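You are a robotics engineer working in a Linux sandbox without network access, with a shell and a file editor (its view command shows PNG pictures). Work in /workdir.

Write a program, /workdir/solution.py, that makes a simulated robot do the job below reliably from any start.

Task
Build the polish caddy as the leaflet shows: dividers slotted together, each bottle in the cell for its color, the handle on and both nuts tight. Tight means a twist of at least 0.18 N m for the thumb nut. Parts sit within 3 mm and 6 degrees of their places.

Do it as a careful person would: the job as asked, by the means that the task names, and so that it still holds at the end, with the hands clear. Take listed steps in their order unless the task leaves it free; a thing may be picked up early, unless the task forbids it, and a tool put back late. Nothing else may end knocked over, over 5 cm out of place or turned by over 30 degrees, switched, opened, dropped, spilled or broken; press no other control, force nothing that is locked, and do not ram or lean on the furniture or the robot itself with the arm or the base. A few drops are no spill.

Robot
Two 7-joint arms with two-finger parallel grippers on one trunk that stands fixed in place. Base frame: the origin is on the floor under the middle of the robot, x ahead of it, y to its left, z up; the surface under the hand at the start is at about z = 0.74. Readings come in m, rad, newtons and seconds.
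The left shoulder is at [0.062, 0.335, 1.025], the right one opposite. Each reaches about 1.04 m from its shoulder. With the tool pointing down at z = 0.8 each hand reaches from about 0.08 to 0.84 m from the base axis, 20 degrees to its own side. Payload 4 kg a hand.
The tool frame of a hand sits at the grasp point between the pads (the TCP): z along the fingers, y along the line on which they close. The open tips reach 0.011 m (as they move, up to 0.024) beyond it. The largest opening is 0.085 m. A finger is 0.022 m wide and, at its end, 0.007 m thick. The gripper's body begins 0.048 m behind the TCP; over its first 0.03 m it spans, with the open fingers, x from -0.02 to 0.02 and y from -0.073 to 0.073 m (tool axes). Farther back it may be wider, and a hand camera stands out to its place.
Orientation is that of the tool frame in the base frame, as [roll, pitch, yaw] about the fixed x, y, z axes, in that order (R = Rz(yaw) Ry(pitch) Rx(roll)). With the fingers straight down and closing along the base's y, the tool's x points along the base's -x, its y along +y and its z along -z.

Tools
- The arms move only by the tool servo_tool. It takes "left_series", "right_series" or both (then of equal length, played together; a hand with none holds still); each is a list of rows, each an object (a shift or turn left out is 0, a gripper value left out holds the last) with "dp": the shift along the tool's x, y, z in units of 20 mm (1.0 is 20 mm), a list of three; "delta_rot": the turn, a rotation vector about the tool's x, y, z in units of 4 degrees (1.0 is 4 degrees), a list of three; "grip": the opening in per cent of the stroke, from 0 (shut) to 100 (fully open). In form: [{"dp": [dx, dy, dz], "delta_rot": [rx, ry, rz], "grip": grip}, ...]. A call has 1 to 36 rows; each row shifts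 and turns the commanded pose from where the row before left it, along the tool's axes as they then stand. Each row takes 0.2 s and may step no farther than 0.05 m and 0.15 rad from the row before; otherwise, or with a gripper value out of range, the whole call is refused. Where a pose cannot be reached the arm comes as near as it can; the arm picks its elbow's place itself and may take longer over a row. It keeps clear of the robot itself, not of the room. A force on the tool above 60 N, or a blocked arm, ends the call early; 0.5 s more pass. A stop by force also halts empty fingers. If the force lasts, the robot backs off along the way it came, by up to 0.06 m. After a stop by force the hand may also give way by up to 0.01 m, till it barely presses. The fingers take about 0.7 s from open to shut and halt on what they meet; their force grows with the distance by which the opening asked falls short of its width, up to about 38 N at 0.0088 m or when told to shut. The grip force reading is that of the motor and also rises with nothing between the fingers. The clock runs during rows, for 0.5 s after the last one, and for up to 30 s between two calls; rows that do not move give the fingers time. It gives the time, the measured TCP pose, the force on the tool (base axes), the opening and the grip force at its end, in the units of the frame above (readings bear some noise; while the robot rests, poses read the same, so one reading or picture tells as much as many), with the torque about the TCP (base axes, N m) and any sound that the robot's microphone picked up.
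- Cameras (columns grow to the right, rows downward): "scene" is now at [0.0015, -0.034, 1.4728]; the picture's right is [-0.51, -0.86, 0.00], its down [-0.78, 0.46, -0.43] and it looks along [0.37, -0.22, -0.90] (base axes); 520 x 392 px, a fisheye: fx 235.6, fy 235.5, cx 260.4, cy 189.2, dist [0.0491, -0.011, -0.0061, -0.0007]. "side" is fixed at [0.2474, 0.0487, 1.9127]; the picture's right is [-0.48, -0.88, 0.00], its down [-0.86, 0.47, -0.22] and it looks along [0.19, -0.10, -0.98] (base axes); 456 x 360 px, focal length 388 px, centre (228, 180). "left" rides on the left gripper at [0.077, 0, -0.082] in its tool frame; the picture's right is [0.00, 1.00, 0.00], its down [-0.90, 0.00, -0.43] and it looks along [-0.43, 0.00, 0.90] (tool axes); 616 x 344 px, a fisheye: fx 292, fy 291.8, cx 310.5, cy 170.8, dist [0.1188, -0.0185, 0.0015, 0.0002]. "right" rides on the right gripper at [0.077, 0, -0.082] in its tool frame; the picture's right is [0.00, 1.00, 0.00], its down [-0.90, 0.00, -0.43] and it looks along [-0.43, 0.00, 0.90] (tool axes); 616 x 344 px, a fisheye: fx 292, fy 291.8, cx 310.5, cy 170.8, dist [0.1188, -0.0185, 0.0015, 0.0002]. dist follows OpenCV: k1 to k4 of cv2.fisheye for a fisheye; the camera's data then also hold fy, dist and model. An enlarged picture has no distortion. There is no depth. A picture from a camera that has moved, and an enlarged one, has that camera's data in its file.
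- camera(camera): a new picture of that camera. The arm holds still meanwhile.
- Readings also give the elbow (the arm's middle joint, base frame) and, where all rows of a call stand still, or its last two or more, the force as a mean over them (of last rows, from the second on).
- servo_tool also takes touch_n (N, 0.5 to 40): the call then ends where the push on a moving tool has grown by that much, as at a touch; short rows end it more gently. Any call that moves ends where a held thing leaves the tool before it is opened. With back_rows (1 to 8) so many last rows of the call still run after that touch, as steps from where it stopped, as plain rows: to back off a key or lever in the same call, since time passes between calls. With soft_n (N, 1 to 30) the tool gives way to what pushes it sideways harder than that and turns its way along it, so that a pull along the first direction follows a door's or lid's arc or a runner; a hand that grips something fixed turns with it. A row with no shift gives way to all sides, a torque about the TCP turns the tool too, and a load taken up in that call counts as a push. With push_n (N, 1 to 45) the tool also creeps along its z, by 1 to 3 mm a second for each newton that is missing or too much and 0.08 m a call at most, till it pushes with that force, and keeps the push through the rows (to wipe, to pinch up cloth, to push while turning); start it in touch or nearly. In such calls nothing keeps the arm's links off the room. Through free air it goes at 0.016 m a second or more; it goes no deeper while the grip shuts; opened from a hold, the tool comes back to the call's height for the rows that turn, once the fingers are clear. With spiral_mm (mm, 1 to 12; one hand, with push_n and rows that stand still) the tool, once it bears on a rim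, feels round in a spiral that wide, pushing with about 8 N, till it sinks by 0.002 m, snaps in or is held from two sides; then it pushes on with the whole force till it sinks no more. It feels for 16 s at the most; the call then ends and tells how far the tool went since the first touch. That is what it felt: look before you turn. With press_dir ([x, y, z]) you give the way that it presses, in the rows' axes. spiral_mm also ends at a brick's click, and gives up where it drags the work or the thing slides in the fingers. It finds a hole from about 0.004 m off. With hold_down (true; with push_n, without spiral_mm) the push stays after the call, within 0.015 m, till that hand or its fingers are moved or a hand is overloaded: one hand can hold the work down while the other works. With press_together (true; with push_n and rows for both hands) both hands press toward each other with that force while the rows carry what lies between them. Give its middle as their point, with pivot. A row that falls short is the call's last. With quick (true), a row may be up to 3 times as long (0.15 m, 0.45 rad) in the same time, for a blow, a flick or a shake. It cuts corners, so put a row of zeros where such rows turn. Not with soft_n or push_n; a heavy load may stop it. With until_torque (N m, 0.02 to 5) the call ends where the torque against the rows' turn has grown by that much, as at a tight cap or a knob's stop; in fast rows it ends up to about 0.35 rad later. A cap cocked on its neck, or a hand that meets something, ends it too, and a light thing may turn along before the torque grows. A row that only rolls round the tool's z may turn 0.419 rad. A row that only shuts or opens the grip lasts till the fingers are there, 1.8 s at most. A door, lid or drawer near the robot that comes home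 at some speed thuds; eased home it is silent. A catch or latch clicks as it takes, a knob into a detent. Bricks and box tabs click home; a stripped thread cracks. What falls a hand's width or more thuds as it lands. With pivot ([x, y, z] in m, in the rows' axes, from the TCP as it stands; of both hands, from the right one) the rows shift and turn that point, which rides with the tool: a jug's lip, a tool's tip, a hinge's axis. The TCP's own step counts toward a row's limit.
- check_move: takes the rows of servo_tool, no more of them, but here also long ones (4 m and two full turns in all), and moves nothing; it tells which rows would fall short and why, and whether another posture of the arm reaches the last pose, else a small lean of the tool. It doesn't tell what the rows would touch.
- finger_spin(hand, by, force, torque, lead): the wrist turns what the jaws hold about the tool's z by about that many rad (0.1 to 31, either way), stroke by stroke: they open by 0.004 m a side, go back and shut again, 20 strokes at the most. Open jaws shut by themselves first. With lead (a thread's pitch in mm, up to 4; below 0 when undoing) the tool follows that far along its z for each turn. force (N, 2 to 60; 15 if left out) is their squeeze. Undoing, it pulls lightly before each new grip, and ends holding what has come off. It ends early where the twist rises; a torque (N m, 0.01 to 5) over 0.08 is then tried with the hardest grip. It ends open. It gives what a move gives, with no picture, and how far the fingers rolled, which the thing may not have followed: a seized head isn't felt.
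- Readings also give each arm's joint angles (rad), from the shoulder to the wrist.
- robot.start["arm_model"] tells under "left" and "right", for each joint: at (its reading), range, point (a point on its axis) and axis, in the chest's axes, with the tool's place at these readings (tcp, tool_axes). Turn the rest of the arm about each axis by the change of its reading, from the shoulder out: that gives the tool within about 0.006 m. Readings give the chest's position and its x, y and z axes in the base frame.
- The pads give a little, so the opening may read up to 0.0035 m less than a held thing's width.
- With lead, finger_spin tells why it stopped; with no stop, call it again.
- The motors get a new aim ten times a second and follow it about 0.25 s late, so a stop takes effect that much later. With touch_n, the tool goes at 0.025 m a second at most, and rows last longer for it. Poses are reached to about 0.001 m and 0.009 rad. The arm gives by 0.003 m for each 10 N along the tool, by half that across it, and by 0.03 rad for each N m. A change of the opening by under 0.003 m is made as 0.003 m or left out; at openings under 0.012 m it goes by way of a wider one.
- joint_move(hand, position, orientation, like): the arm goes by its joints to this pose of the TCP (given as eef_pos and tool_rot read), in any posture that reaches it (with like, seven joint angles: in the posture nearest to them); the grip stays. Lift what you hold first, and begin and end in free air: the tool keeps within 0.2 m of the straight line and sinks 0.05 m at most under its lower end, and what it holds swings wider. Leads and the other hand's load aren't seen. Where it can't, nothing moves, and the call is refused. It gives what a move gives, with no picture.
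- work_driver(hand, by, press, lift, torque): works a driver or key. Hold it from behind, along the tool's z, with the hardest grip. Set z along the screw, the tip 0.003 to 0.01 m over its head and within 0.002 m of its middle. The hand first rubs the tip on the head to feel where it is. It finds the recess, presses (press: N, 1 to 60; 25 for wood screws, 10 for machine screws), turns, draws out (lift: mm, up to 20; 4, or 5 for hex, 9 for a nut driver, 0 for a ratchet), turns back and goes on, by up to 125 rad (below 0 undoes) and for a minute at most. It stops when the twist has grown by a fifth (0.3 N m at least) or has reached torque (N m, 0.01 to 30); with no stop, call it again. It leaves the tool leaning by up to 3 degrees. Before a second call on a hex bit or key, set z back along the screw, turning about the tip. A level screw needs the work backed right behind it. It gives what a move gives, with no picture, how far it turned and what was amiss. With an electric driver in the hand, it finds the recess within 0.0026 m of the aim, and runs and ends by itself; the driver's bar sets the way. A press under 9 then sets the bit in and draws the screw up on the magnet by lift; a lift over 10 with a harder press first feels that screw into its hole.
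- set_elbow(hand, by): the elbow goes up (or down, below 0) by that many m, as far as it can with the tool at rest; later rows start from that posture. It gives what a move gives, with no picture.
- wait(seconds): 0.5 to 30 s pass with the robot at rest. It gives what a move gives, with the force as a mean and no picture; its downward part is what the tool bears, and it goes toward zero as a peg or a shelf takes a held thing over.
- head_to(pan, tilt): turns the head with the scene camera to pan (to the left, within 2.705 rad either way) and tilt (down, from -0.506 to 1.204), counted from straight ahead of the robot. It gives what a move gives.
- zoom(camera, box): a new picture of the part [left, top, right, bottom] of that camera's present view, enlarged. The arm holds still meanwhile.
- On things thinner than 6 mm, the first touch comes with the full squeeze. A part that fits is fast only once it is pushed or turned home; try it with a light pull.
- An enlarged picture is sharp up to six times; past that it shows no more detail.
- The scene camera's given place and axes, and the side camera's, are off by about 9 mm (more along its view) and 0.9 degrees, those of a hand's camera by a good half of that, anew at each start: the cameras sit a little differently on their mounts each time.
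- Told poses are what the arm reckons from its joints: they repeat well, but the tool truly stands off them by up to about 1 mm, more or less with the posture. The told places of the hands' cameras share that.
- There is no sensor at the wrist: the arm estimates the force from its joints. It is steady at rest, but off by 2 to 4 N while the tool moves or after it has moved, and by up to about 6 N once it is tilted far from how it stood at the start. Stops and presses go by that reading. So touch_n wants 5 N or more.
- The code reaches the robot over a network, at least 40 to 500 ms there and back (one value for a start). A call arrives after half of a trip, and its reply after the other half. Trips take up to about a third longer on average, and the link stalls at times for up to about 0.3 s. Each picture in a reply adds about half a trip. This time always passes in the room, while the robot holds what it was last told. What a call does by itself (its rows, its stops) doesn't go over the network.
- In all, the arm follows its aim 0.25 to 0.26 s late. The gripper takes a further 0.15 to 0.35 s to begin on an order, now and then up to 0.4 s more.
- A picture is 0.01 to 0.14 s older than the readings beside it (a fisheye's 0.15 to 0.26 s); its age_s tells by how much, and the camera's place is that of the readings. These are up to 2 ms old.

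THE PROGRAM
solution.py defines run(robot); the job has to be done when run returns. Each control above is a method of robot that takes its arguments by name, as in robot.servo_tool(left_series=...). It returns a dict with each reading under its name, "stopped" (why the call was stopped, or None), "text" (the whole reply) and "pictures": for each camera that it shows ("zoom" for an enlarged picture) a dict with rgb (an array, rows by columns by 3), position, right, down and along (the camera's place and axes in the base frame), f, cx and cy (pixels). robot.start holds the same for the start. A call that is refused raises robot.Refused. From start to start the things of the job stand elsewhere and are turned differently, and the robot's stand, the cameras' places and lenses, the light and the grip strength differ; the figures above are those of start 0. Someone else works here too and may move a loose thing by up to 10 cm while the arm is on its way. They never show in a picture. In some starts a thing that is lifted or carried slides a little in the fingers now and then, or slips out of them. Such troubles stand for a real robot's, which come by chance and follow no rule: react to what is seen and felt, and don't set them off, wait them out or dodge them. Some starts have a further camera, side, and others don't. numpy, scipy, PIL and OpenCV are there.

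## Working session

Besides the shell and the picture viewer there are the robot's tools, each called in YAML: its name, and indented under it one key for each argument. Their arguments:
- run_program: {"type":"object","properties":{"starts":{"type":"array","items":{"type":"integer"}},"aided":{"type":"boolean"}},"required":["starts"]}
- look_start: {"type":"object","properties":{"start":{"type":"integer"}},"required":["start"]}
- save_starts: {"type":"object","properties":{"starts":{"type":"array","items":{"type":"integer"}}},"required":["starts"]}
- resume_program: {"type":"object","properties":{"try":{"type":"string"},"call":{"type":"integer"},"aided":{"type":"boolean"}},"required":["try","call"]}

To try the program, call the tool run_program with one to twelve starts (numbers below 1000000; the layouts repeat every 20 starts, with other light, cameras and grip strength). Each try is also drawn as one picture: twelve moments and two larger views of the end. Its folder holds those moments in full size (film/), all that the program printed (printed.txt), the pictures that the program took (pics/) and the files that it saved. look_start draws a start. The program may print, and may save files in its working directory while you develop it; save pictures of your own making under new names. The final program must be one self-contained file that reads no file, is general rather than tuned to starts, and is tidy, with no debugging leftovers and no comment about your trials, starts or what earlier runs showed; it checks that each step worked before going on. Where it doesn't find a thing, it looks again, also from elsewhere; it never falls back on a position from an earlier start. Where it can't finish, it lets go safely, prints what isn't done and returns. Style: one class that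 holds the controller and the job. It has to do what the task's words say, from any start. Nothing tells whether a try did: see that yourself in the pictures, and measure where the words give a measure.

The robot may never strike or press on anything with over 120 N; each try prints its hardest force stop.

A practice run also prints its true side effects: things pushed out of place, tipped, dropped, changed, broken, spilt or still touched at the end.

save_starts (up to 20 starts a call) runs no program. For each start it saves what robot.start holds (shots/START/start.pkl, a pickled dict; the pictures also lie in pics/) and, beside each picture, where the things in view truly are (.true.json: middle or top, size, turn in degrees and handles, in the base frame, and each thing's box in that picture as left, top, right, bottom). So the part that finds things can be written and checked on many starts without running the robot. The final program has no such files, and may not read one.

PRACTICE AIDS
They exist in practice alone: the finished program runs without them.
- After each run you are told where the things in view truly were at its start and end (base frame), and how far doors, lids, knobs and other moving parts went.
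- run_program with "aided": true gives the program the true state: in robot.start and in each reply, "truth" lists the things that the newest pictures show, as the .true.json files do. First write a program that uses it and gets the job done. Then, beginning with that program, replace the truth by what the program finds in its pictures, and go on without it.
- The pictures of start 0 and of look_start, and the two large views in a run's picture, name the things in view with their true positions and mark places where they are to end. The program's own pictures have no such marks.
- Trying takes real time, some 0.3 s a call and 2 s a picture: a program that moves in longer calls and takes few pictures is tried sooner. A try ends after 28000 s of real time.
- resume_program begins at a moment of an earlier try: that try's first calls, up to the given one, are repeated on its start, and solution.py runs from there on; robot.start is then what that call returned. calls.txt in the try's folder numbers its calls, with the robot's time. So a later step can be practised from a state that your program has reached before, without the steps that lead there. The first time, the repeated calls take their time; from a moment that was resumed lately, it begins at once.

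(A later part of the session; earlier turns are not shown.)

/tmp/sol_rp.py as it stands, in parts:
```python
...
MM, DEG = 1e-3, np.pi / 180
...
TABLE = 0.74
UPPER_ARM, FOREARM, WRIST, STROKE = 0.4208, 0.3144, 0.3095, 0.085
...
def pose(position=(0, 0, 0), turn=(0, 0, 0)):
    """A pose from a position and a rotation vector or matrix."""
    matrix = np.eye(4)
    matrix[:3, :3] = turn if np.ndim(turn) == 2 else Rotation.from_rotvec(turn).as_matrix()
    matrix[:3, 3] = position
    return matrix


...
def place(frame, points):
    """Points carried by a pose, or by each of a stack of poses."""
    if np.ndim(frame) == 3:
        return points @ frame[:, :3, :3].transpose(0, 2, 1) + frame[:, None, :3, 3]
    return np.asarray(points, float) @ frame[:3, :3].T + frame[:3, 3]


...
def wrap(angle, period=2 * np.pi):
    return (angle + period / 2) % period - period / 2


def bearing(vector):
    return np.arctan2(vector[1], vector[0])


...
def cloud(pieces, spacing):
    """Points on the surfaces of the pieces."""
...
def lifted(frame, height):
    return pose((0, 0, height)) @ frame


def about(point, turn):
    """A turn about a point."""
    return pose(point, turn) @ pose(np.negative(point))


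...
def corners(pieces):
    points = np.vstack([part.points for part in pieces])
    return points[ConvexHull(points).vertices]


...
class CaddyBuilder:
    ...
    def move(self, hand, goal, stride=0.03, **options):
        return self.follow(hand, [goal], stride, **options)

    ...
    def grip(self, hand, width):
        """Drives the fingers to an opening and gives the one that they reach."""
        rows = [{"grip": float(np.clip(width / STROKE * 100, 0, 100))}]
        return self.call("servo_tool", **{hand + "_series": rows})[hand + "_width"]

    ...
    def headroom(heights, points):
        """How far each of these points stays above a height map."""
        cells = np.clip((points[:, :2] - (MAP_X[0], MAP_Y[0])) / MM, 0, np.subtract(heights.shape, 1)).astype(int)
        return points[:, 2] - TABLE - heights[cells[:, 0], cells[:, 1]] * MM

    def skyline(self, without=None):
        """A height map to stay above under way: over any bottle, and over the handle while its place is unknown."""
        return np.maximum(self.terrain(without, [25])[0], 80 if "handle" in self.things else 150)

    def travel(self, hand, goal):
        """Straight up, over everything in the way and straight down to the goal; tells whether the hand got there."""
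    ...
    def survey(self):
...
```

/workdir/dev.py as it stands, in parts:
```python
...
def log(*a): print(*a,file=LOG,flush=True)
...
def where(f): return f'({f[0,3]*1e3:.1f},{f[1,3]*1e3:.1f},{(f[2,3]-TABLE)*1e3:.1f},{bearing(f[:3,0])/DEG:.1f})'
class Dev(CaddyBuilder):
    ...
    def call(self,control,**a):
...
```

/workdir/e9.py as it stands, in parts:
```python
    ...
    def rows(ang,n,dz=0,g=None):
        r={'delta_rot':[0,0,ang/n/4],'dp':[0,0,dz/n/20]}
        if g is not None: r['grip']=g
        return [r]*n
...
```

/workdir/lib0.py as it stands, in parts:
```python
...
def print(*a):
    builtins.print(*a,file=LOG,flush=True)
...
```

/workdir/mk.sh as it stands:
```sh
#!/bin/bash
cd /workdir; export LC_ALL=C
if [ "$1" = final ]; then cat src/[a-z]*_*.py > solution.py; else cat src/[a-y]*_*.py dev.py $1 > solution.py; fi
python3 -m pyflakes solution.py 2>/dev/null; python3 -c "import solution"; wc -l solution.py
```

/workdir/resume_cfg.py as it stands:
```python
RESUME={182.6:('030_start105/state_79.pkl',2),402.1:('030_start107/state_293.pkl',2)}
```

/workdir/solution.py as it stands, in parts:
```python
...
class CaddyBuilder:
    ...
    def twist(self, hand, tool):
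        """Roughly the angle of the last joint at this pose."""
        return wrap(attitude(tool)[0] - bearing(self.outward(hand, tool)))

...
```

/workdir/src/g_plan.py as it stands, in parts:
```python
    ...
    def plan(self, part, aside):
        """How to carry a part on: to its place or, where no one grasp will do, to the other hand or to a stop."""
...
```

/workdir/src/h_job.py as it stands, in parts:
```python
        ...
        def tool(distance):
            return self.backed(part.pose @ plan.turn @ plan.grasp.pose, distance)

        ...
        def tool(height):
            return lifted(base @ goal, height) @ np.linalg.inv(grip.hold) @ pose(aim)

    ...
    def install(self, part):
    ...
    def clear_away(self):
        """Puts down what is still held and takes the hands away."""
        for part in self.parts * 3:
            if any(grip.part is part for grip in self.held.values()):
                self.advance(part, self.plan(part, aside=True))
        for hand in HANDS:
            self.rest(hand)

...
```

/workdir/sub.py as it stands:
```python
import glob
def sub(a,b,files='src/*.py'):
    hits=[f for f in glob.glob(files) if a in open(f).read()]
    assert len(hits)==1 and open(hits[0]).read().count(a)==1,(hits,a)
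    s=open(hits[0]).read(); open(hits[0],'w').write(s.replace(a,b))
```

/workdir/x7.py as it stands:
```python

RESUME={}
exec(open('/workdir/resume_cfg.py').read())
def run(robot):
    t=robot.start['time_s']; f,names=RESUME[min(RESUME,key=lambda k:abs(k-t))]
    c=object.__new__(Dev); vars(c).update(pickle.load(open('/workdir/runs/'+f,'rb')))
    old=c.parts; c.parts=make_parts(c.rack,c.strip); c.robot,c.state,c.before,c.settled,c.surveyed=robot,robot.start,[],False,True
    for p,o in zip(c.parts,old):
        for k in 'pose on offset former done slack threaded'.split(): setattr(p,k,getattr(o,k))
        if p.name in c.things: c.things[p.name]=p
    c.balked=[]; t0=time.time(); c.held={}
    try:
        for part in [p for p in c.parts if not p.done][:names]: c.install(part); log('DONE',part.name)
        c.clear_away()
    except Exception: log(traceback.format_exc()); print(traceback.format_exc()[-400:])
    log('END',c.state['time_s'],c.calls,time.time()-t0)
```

View /tmp/m.jpg

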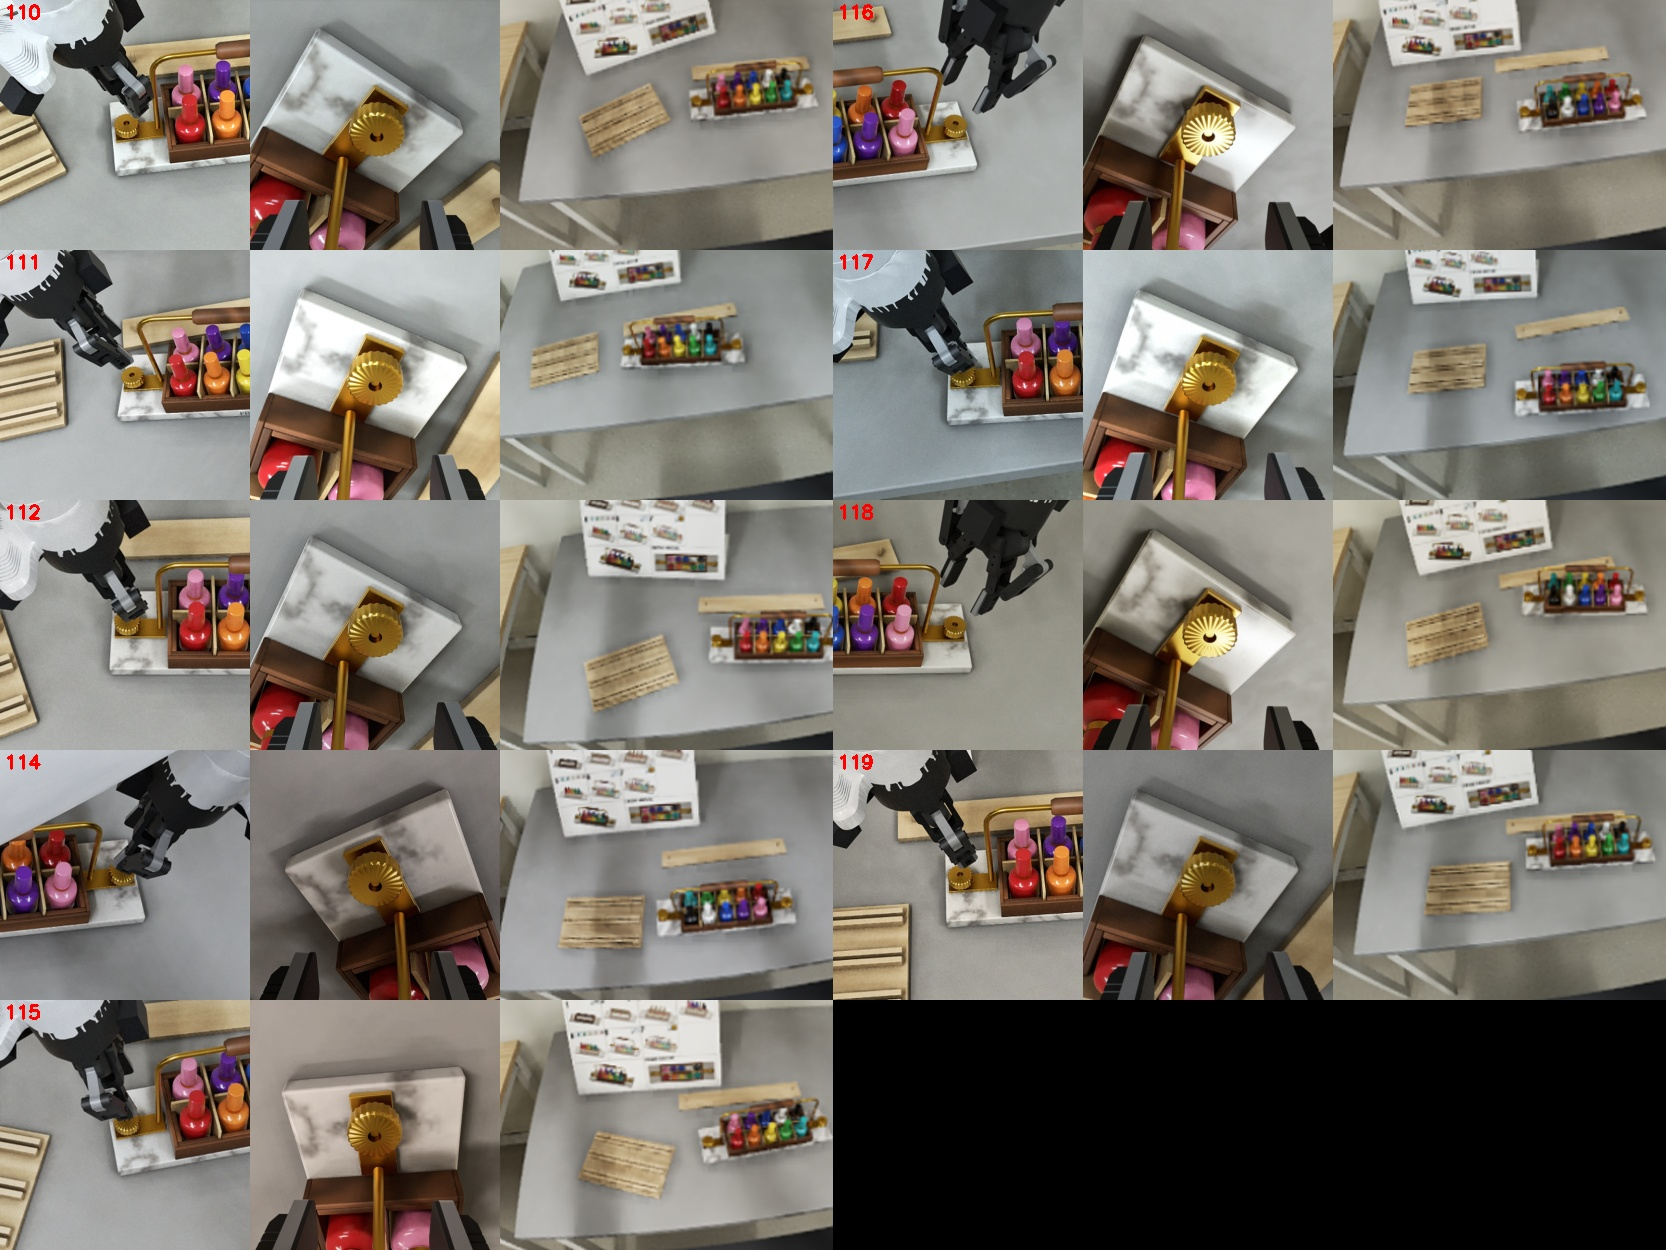

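```bash
cd /workdir && python3 - <<'EOF'
from sub import sub
sub('''        except (RuntimeError, self.robot.Refused) as trouble:''','''        except Exception as trouble:''')
sub('''            self.call("joint_move", hand=hand, position=goal[:3, 3].tolist(),
                      orientation=Rotation.from_matrix(goal[:3, :3]).as_euler("xyz").tolist(),
                      like=[side, 0.4, 0, 1.3, 0, 1.3, self.senses[hand] * self.twist(hand, goal)])
''','''            with suppress(self.robot.Refused):
                self.call("joint_move", hand=hand, position=goal[:3, 3].tolist(),
                          orientation=Rotation.from_matrix(goal[:3, :3]).as_euler("xyz").tolist(),
                          like=[side, 0.4, 0, 1.3, 0, 1.3, self.senses[hand] * self.twist(hand, goal)])
''')
sub('''from copy import copy
''','''from contextlib import suppress
from copy import copy
''')
EOF
cat >> dev.py <<'EOF'
_clear=Dev.clear_away
def _logged(self):
    import sys
    if sys.exc_info()[0]: log('EXC',traceback.format_exc()[-900:])
    _clear(self)
Dev.clear_away=_logged
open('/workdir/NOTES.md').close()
EOF
./mk.sh final && python3 unused.py solution.py
```

```text
1687 solution.py
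unused method __init__
unused func run
120
```

run_program:
  starts: [113]

```text
start 113: the program ran to its end; ended at 2302 s after 1573 calls; force stops 0; side effects: none; picture: runs/037_start113/film.png
truly, at the start (base frame, m): caddy base middle [0.55, -0.028, 0.759], turned 89.0 degrees; long divider middle [0.597, 0.29, 0.767], turned -104.0 degrees; short divider middle [0.562, 0.359, 0.767], turned -104.0 degrees; short divider middle [0.534, 0.246, 0.767], turned -104.0 degrees; short divider middle [0.513, 0.371, 0.767], turned -104.0 degrees; short divider middle [0.486, 0.258, 0.767], turned -104.0 degrees; gel polish bottle middle [0.372, -0.473, 0.778], turned -90.0 degrees; gel polish bottle middle [0.549, -0.48, 0.778], turned 139.0 degrees; gel polish bottle middle [0.355, -0.235, 0.778], turned 59.0 degrees; gel polish bottle middle [0.434, -0.106, 0.778], turned -174.0 degrees; gel polish bottle middle [0.526, -0.285, 0.778], turned 111.0 degrees; gel polish bottle middle [0.409, -0.568, 0.778], turned 69.0 degrees; gel polish bottle middle [0.741, -0.138, 0.778], turned -152.0 degrees; gel polish bottle middle [0.463, -0.3, 0.778], turned -55.0 degrees; gel polish bottle middle [0.519, -0.41, 0.778], turned -111.0 degrees; gel polish bottle middle [0.725, -0.059, 0.778], turned -175.0 degrees
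truly, at the end (base frame, m): caddy base middle [0.551, -0.027, 0.759], turned 89.0 degrees; long divider middle [0.55, -0.027, 0.773], turned 89.0 degrees; short divider middle [0.55, -0.047, 0.773], turned 179.0 degrees; short divider middle [0.549, -0.087, 0.773], turned 179.0 degrees; short divider middle [0.552, 0.033, 0.773], turned 179.0 degrees; short divider middle [0.551, -0.008, 0.773], turned 179.0 degrees; gel polish bottle middle [0.568, -0.109, 0.792], turned -37.0 degrees; gel polish bottle middle [0.569, -0.068, 0.792], turned -167.0 degrees; gel polish bottle middle [0.57, -0.028, 0.792], turned 77.0 degrees; gel polish bottle middle [0.571, 0.012, 0.792], turned -171.0 degrees; gel polish bottle middle [0.572, 0.052, 0.792], turned 146.0 degrees; gel polish bottle middle [0.528, -0.108, 0.792], turned 137.0 degrees; gel polish bottle middle [0.53, -0.068, 0.792], turned -102.0 degrees; gel polish bottle middle [0.531, -0.028, 0.792], turned 3.0 degrees; gel polish bottle middle [0.53, 0.014, 0.792], turned -37.0 degrees; gel polish bottle middle [0.532, 0.052, 0.792], turned -115.0 degrees
The caddy is built.
```

```bash
cd /workdir && cp -r src src_037 && cp solution.py final_037.py; cat > endpics.py <<'EOF'
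import glob,re,cv2,sys,numpy as np
run=sys.argv[1]; rows=[]
for d in sorted(glob.glob(f'/workdir/runs/{run}_start*')):
    fs=sorted(glob.glob(d+'/pics/*_zoom.png'),key=lambda f:int(re.findall(r'\d+',f)[-1]))
    ims=[cv2.resize(cv2.imread(f),(250,250),interpolation=cv2.INTER_AREA) for f in fs[-2:]]
    im=cv2.imread(sorted(glob.glob(d+'/film/*.png'))[-1])
    ims.append(cv2.resize(im[110:290,170:410],(333,250),interpolation=cv2.INTER_CUBIC))
    r=np.hstack(ims); cv2.putText(r,d.split('start')[-1],(4,18),0,.6,(0,0,255),2); rows.append(r)
if len(rows)>1:
    rows+=[np.zeros_like(rows[0])]*(len(rows)%2); h=len(rows)//2; rows=[np.hstack([np.vstack(rows[:h]),np.vstack(rows[h:])])]
cv2.imwrite('/tmp/m.jpg',rows[0])
EOF
python3 - <<'EOF'
import glob,re,cv2,numpy as np
fs=sorted(glob.glob('/workdir/runs/037_start113/pics/*_zoom.png'),key=lambda f:int(re.findall(r'\d+',f)[-1]))
sel=[f for f in fs if 860<=int(re.findall(r'\d+',f)[-1])<=1010][::3][:21]+fs[-3:]
ims=[]
for f in sel:
    im=cv2.resize(cv2.imread(f),(200,200),interpolation=cv2.INTER_AREA); cv2.putText(im,re.findall(r'\d+',f)[-1],(3,14),0,.5,(0,0,255),1); ims.append(im)
ims+=[np.zeros_like(ims[0])]*(-len(ims)%8)
cv2.imwrite('/tmp/m.jpg',np.vstack([np.hstack(ims[i:i+8]) for i in range(0,len(ims),8)]))
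EOF
```

```text
(no output)
```

View /tmp/m.jpg

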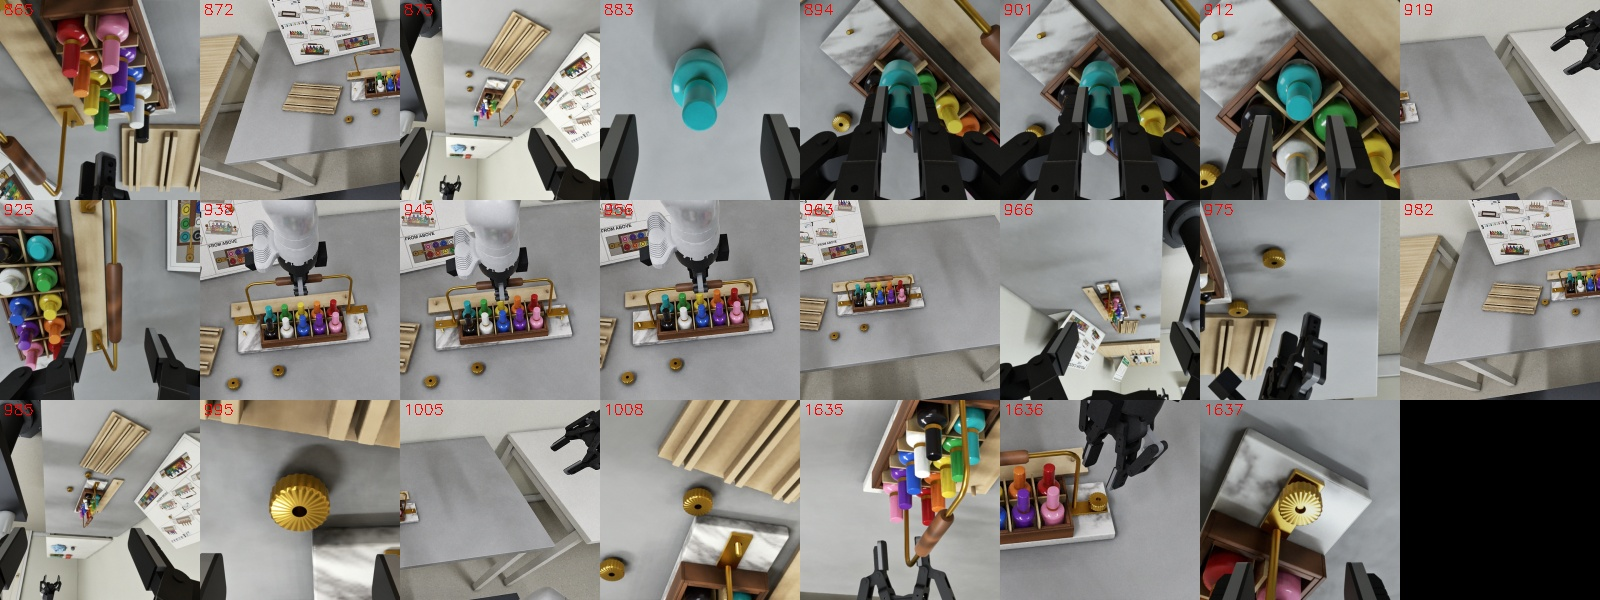

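```bash
cd /workdir && cat > x9.py <<'EOF'

class Dropper(Dev):
    todo={}
    def pick(self,part,plan):
        if not super().pick(part,plan): return False
        if part.name not in self.todo or plan.put.stop is not None: return True
        mode=self.todo.pop(part.name); hand=plan.hand; rng=self.rng; hold=np.linalg.inv(self.held[hand].hold); mid=corners(part.pieces).mean(0)
        a,b=part.pose,self.base.pose@part.goal@plan.put.turn; pts=cloud(part.pieces,.004); sky=self.skyline(part)
        turn=wrap(bearing(b[:3,0])-bearing(a[:3,0]))*(len(part.symmetries)==2)
        at=lambda t:pose((*(a+(b-a)*t)[:2,3],TABLE),pose(turn=(0,0,turn*t))[:3,:3]@a[:3,:3])
        level=max(-self.headroom(sky,place(at(t),pts)).min() for t in np.linspace(0,1,12))+.008
        t=0 if mode=='here' else rng.uniform(.2,.9); f=lifted(a,rng.uniform(0,.06)) if mode=='here' else lifted(at(t),level)
        if mode=='here': self.move(hand,f@hold)
        else: self.travel(hand,f@hold)
        if hand not in self.held: return False
        k=rng.uniform(0,2*np.pi); lean=np.array([np.cos(k),np.sin(k),0])*{'bottle':15,'nut':25,'divider':8,'handle':1.5}[part.kind]*DEG
        self.move(hand,about(place(part.pose,mid),lean)@self.tool(hand))
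        log('INJECT',part.name,mode,f'{t:.2f}',where(part.pose))
        way=np.array([0,0,.02]) if mode=='here' else (b-a)[:3,3]*(1,1,0)/np.hypot(*(b-a)[:2,3])*.02+(0,0,.002)
        dp=(way@self.tool(hand)[:3,:3]/.02).tolist(); w=(self.state[hand+'_width']+0.006)/STROKE*100
        self.call('servo_tool',**{hand+'_series':[{'dp':dp,'grip':float(w)}]*4}); self.move(hand,lifted(self.tool(hand),0.04)); self.grip(hand,0)
        return False
    def screw(self,part,plan): return True
    def sits(self,hand,part): return super().sits(hand,part) or part.threaded
    def build(self):
        self.survey(); self.rng=rng=np.random.default_rng(int(self.base.pose[0,3]*1e6)); P=self.parts
        self.todo={P[15].name:rng.choice(['here','path']),P[16].name:rng.choice(['here','path'])}
        for p in (P[rng.integers(5)],P[10+rng.integers(5)]): self.todo[p.name]=rng.choice(['here','path','path'])
        for part in P[:17]:
            try: self.install(part); log('DONE',part.name)
            except RuntimeError as e:
                log('GAVEUP',part.name,e); self.clear_away()
                if part is P[0] or part is P[15] or self.held: break
def run(robot):
    c=Dropper(robot); t0=time.time()
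    try: c.build()
    except Exception: log(traceback.format_exc()); print(traceback.format_exc()[-400:])
    log('END',c.state['time_s'],c.calls,time.time()-t0)
EOF
sed -i 's/c.balked=\[\]; t0=time.time(); c.held={}/c.balked=[]; t0=time.time(); c.held={}; c.chance=np.random.default_rng(0)/' x7.py
./mk.sh x9.py; du -sh runs; df -h /workdir | tail -1
```

```text
1852 solution.py
50G	runs
/dev/vda        252G   52G   30G  64% /
```

```bash
cd /workdir && df -h . | tail -1 && cat mk.sh && cat x9.py && wc -l solution.py final_037.py && ls runs | tail -15
```

```text
/dev/vda        252G   52G   30G  64% /
#!/bin/bash
cd /workdir; export LC_ALL=C
if [ "$1" = final ]; then cat src/[a-z]*_*.py > solution.py; else cat src/[a-y]*_*.py dev.py $1 > solution.py; fi
python3 -m pyflakes solution.py 2>/dev/null; python3 -c "import solution"; wc -l solution.py

class Dropper(Dev):
    todo={}
    def pick(self,part,plan):
        if not super().pick(part,plan): return False
        if part.name not in self.todo or plan.put.stop is not None: return True
        mode=self.todo.pop(part.name); hand=plan.hand; rng=self.rng; hold=np.linalg.inv(self.held[hand].hold); mid=corners(part.pieces).mean(0)
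        a,b=part.pose,self.base.pose@part.goal@plan.put.turn; pts=cloud(part.pieces,.004); sky=self.skyline(part)
        turn=wrap(bearing(b[:3,0])-bearing(a[:3,0]))*(len(part.symmetries)==2)
        at=lambda t:pose((*(a+(b-a)*t)[:2,3],TABLE),pose(turn=(0,0,turn*t))[:3,:3]@a[:3,:3])
        level=max(-self.headroom(sky,place(at(t),pts)).min() for t in np.linspace(0,1,12))+.008
        t=0 if mode=='here' else rng.uniform(.2,.9); f=lifted(a,rng.uniform(0,.06)) if mode=='here' else lifted(at(t),level)
        if mode=='here': self.move(hand,f@hold)
        else: self.travel(hand,f@hold)
        if hand not in self.held: return False
        k=rng.uniform(0,2*np.pi); lean=np.array([np.cos(k),np.sin(k),0])*{'bottle':15,'nut':25,'divider':8,'handle':1.5}[part.kind]*DEG
        self.move(hand,about(place(part.pose,mid),lean)@self.tool(hand))
        log('INJECT',part.name,mode,f'{t:.2f}',where(part.pose))
        way=np.array([0,0,.02]) if mode=='here' else (b-a)[:3,3]*(1,1,0)/np.hypot(*(b-a)[:2,3])*.02+(0,0,.002)
        dp=(way@self.tool(hand)[:3,:3]/.02).tolist(); w=(self.state[hand+'_width']+0.006)/STROKE*100
        self.call('servo_tool',**{hand+'_series':[{'dp':dp,'grip':float(w)}]*4}); self.move(hand,lifted(self.tool(hand),0.04)); self.grip(hand,0)
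        return False
    def screw(self,part,plan): return True
    def sits(self,hand,part): return super().sits(hand,part) or part.threaded
    def build(self):
        self.survey(); self.rng=rng=np.random.default_rng(int(self.base.pose[0,3]*1e6)); P=self.parts
        self.todo={P[15].name:rng.choice(['here','path']),P[16].name:rng.choice(['here','path'])}
        for p in (P[rng.integers(5)],P[10+rng.integers(5)]): self.todo[p.name]=rng.choice(['here','path','path'])
        for part in P[:17]:
            try: self.install(part); log('DONE',part.name)
            except RuntimeError as e:
                log('GAVEUP',part.name,e); self.clear_away()
                if part is P[0] or part is P[15] or self.held: break
def run(robot):
    c=Dropper(robot); t0=time.time()
    try: c.build()
    except Exception: log(traceback.format_exc()); print(traceback.format_exc()[-400:])
    log('END',c.state['time_s'],c.calls,time.time()-t0)
  1852 solution.py
  1687 final_037.py
  3539 total
034_start59
034_start60
034_start61
035_start52
036_start110
036_start111
036_start112
036_start113
036_start114
036_start115
036_start116
036_start117
036_start118
036_start119
037_start113
```

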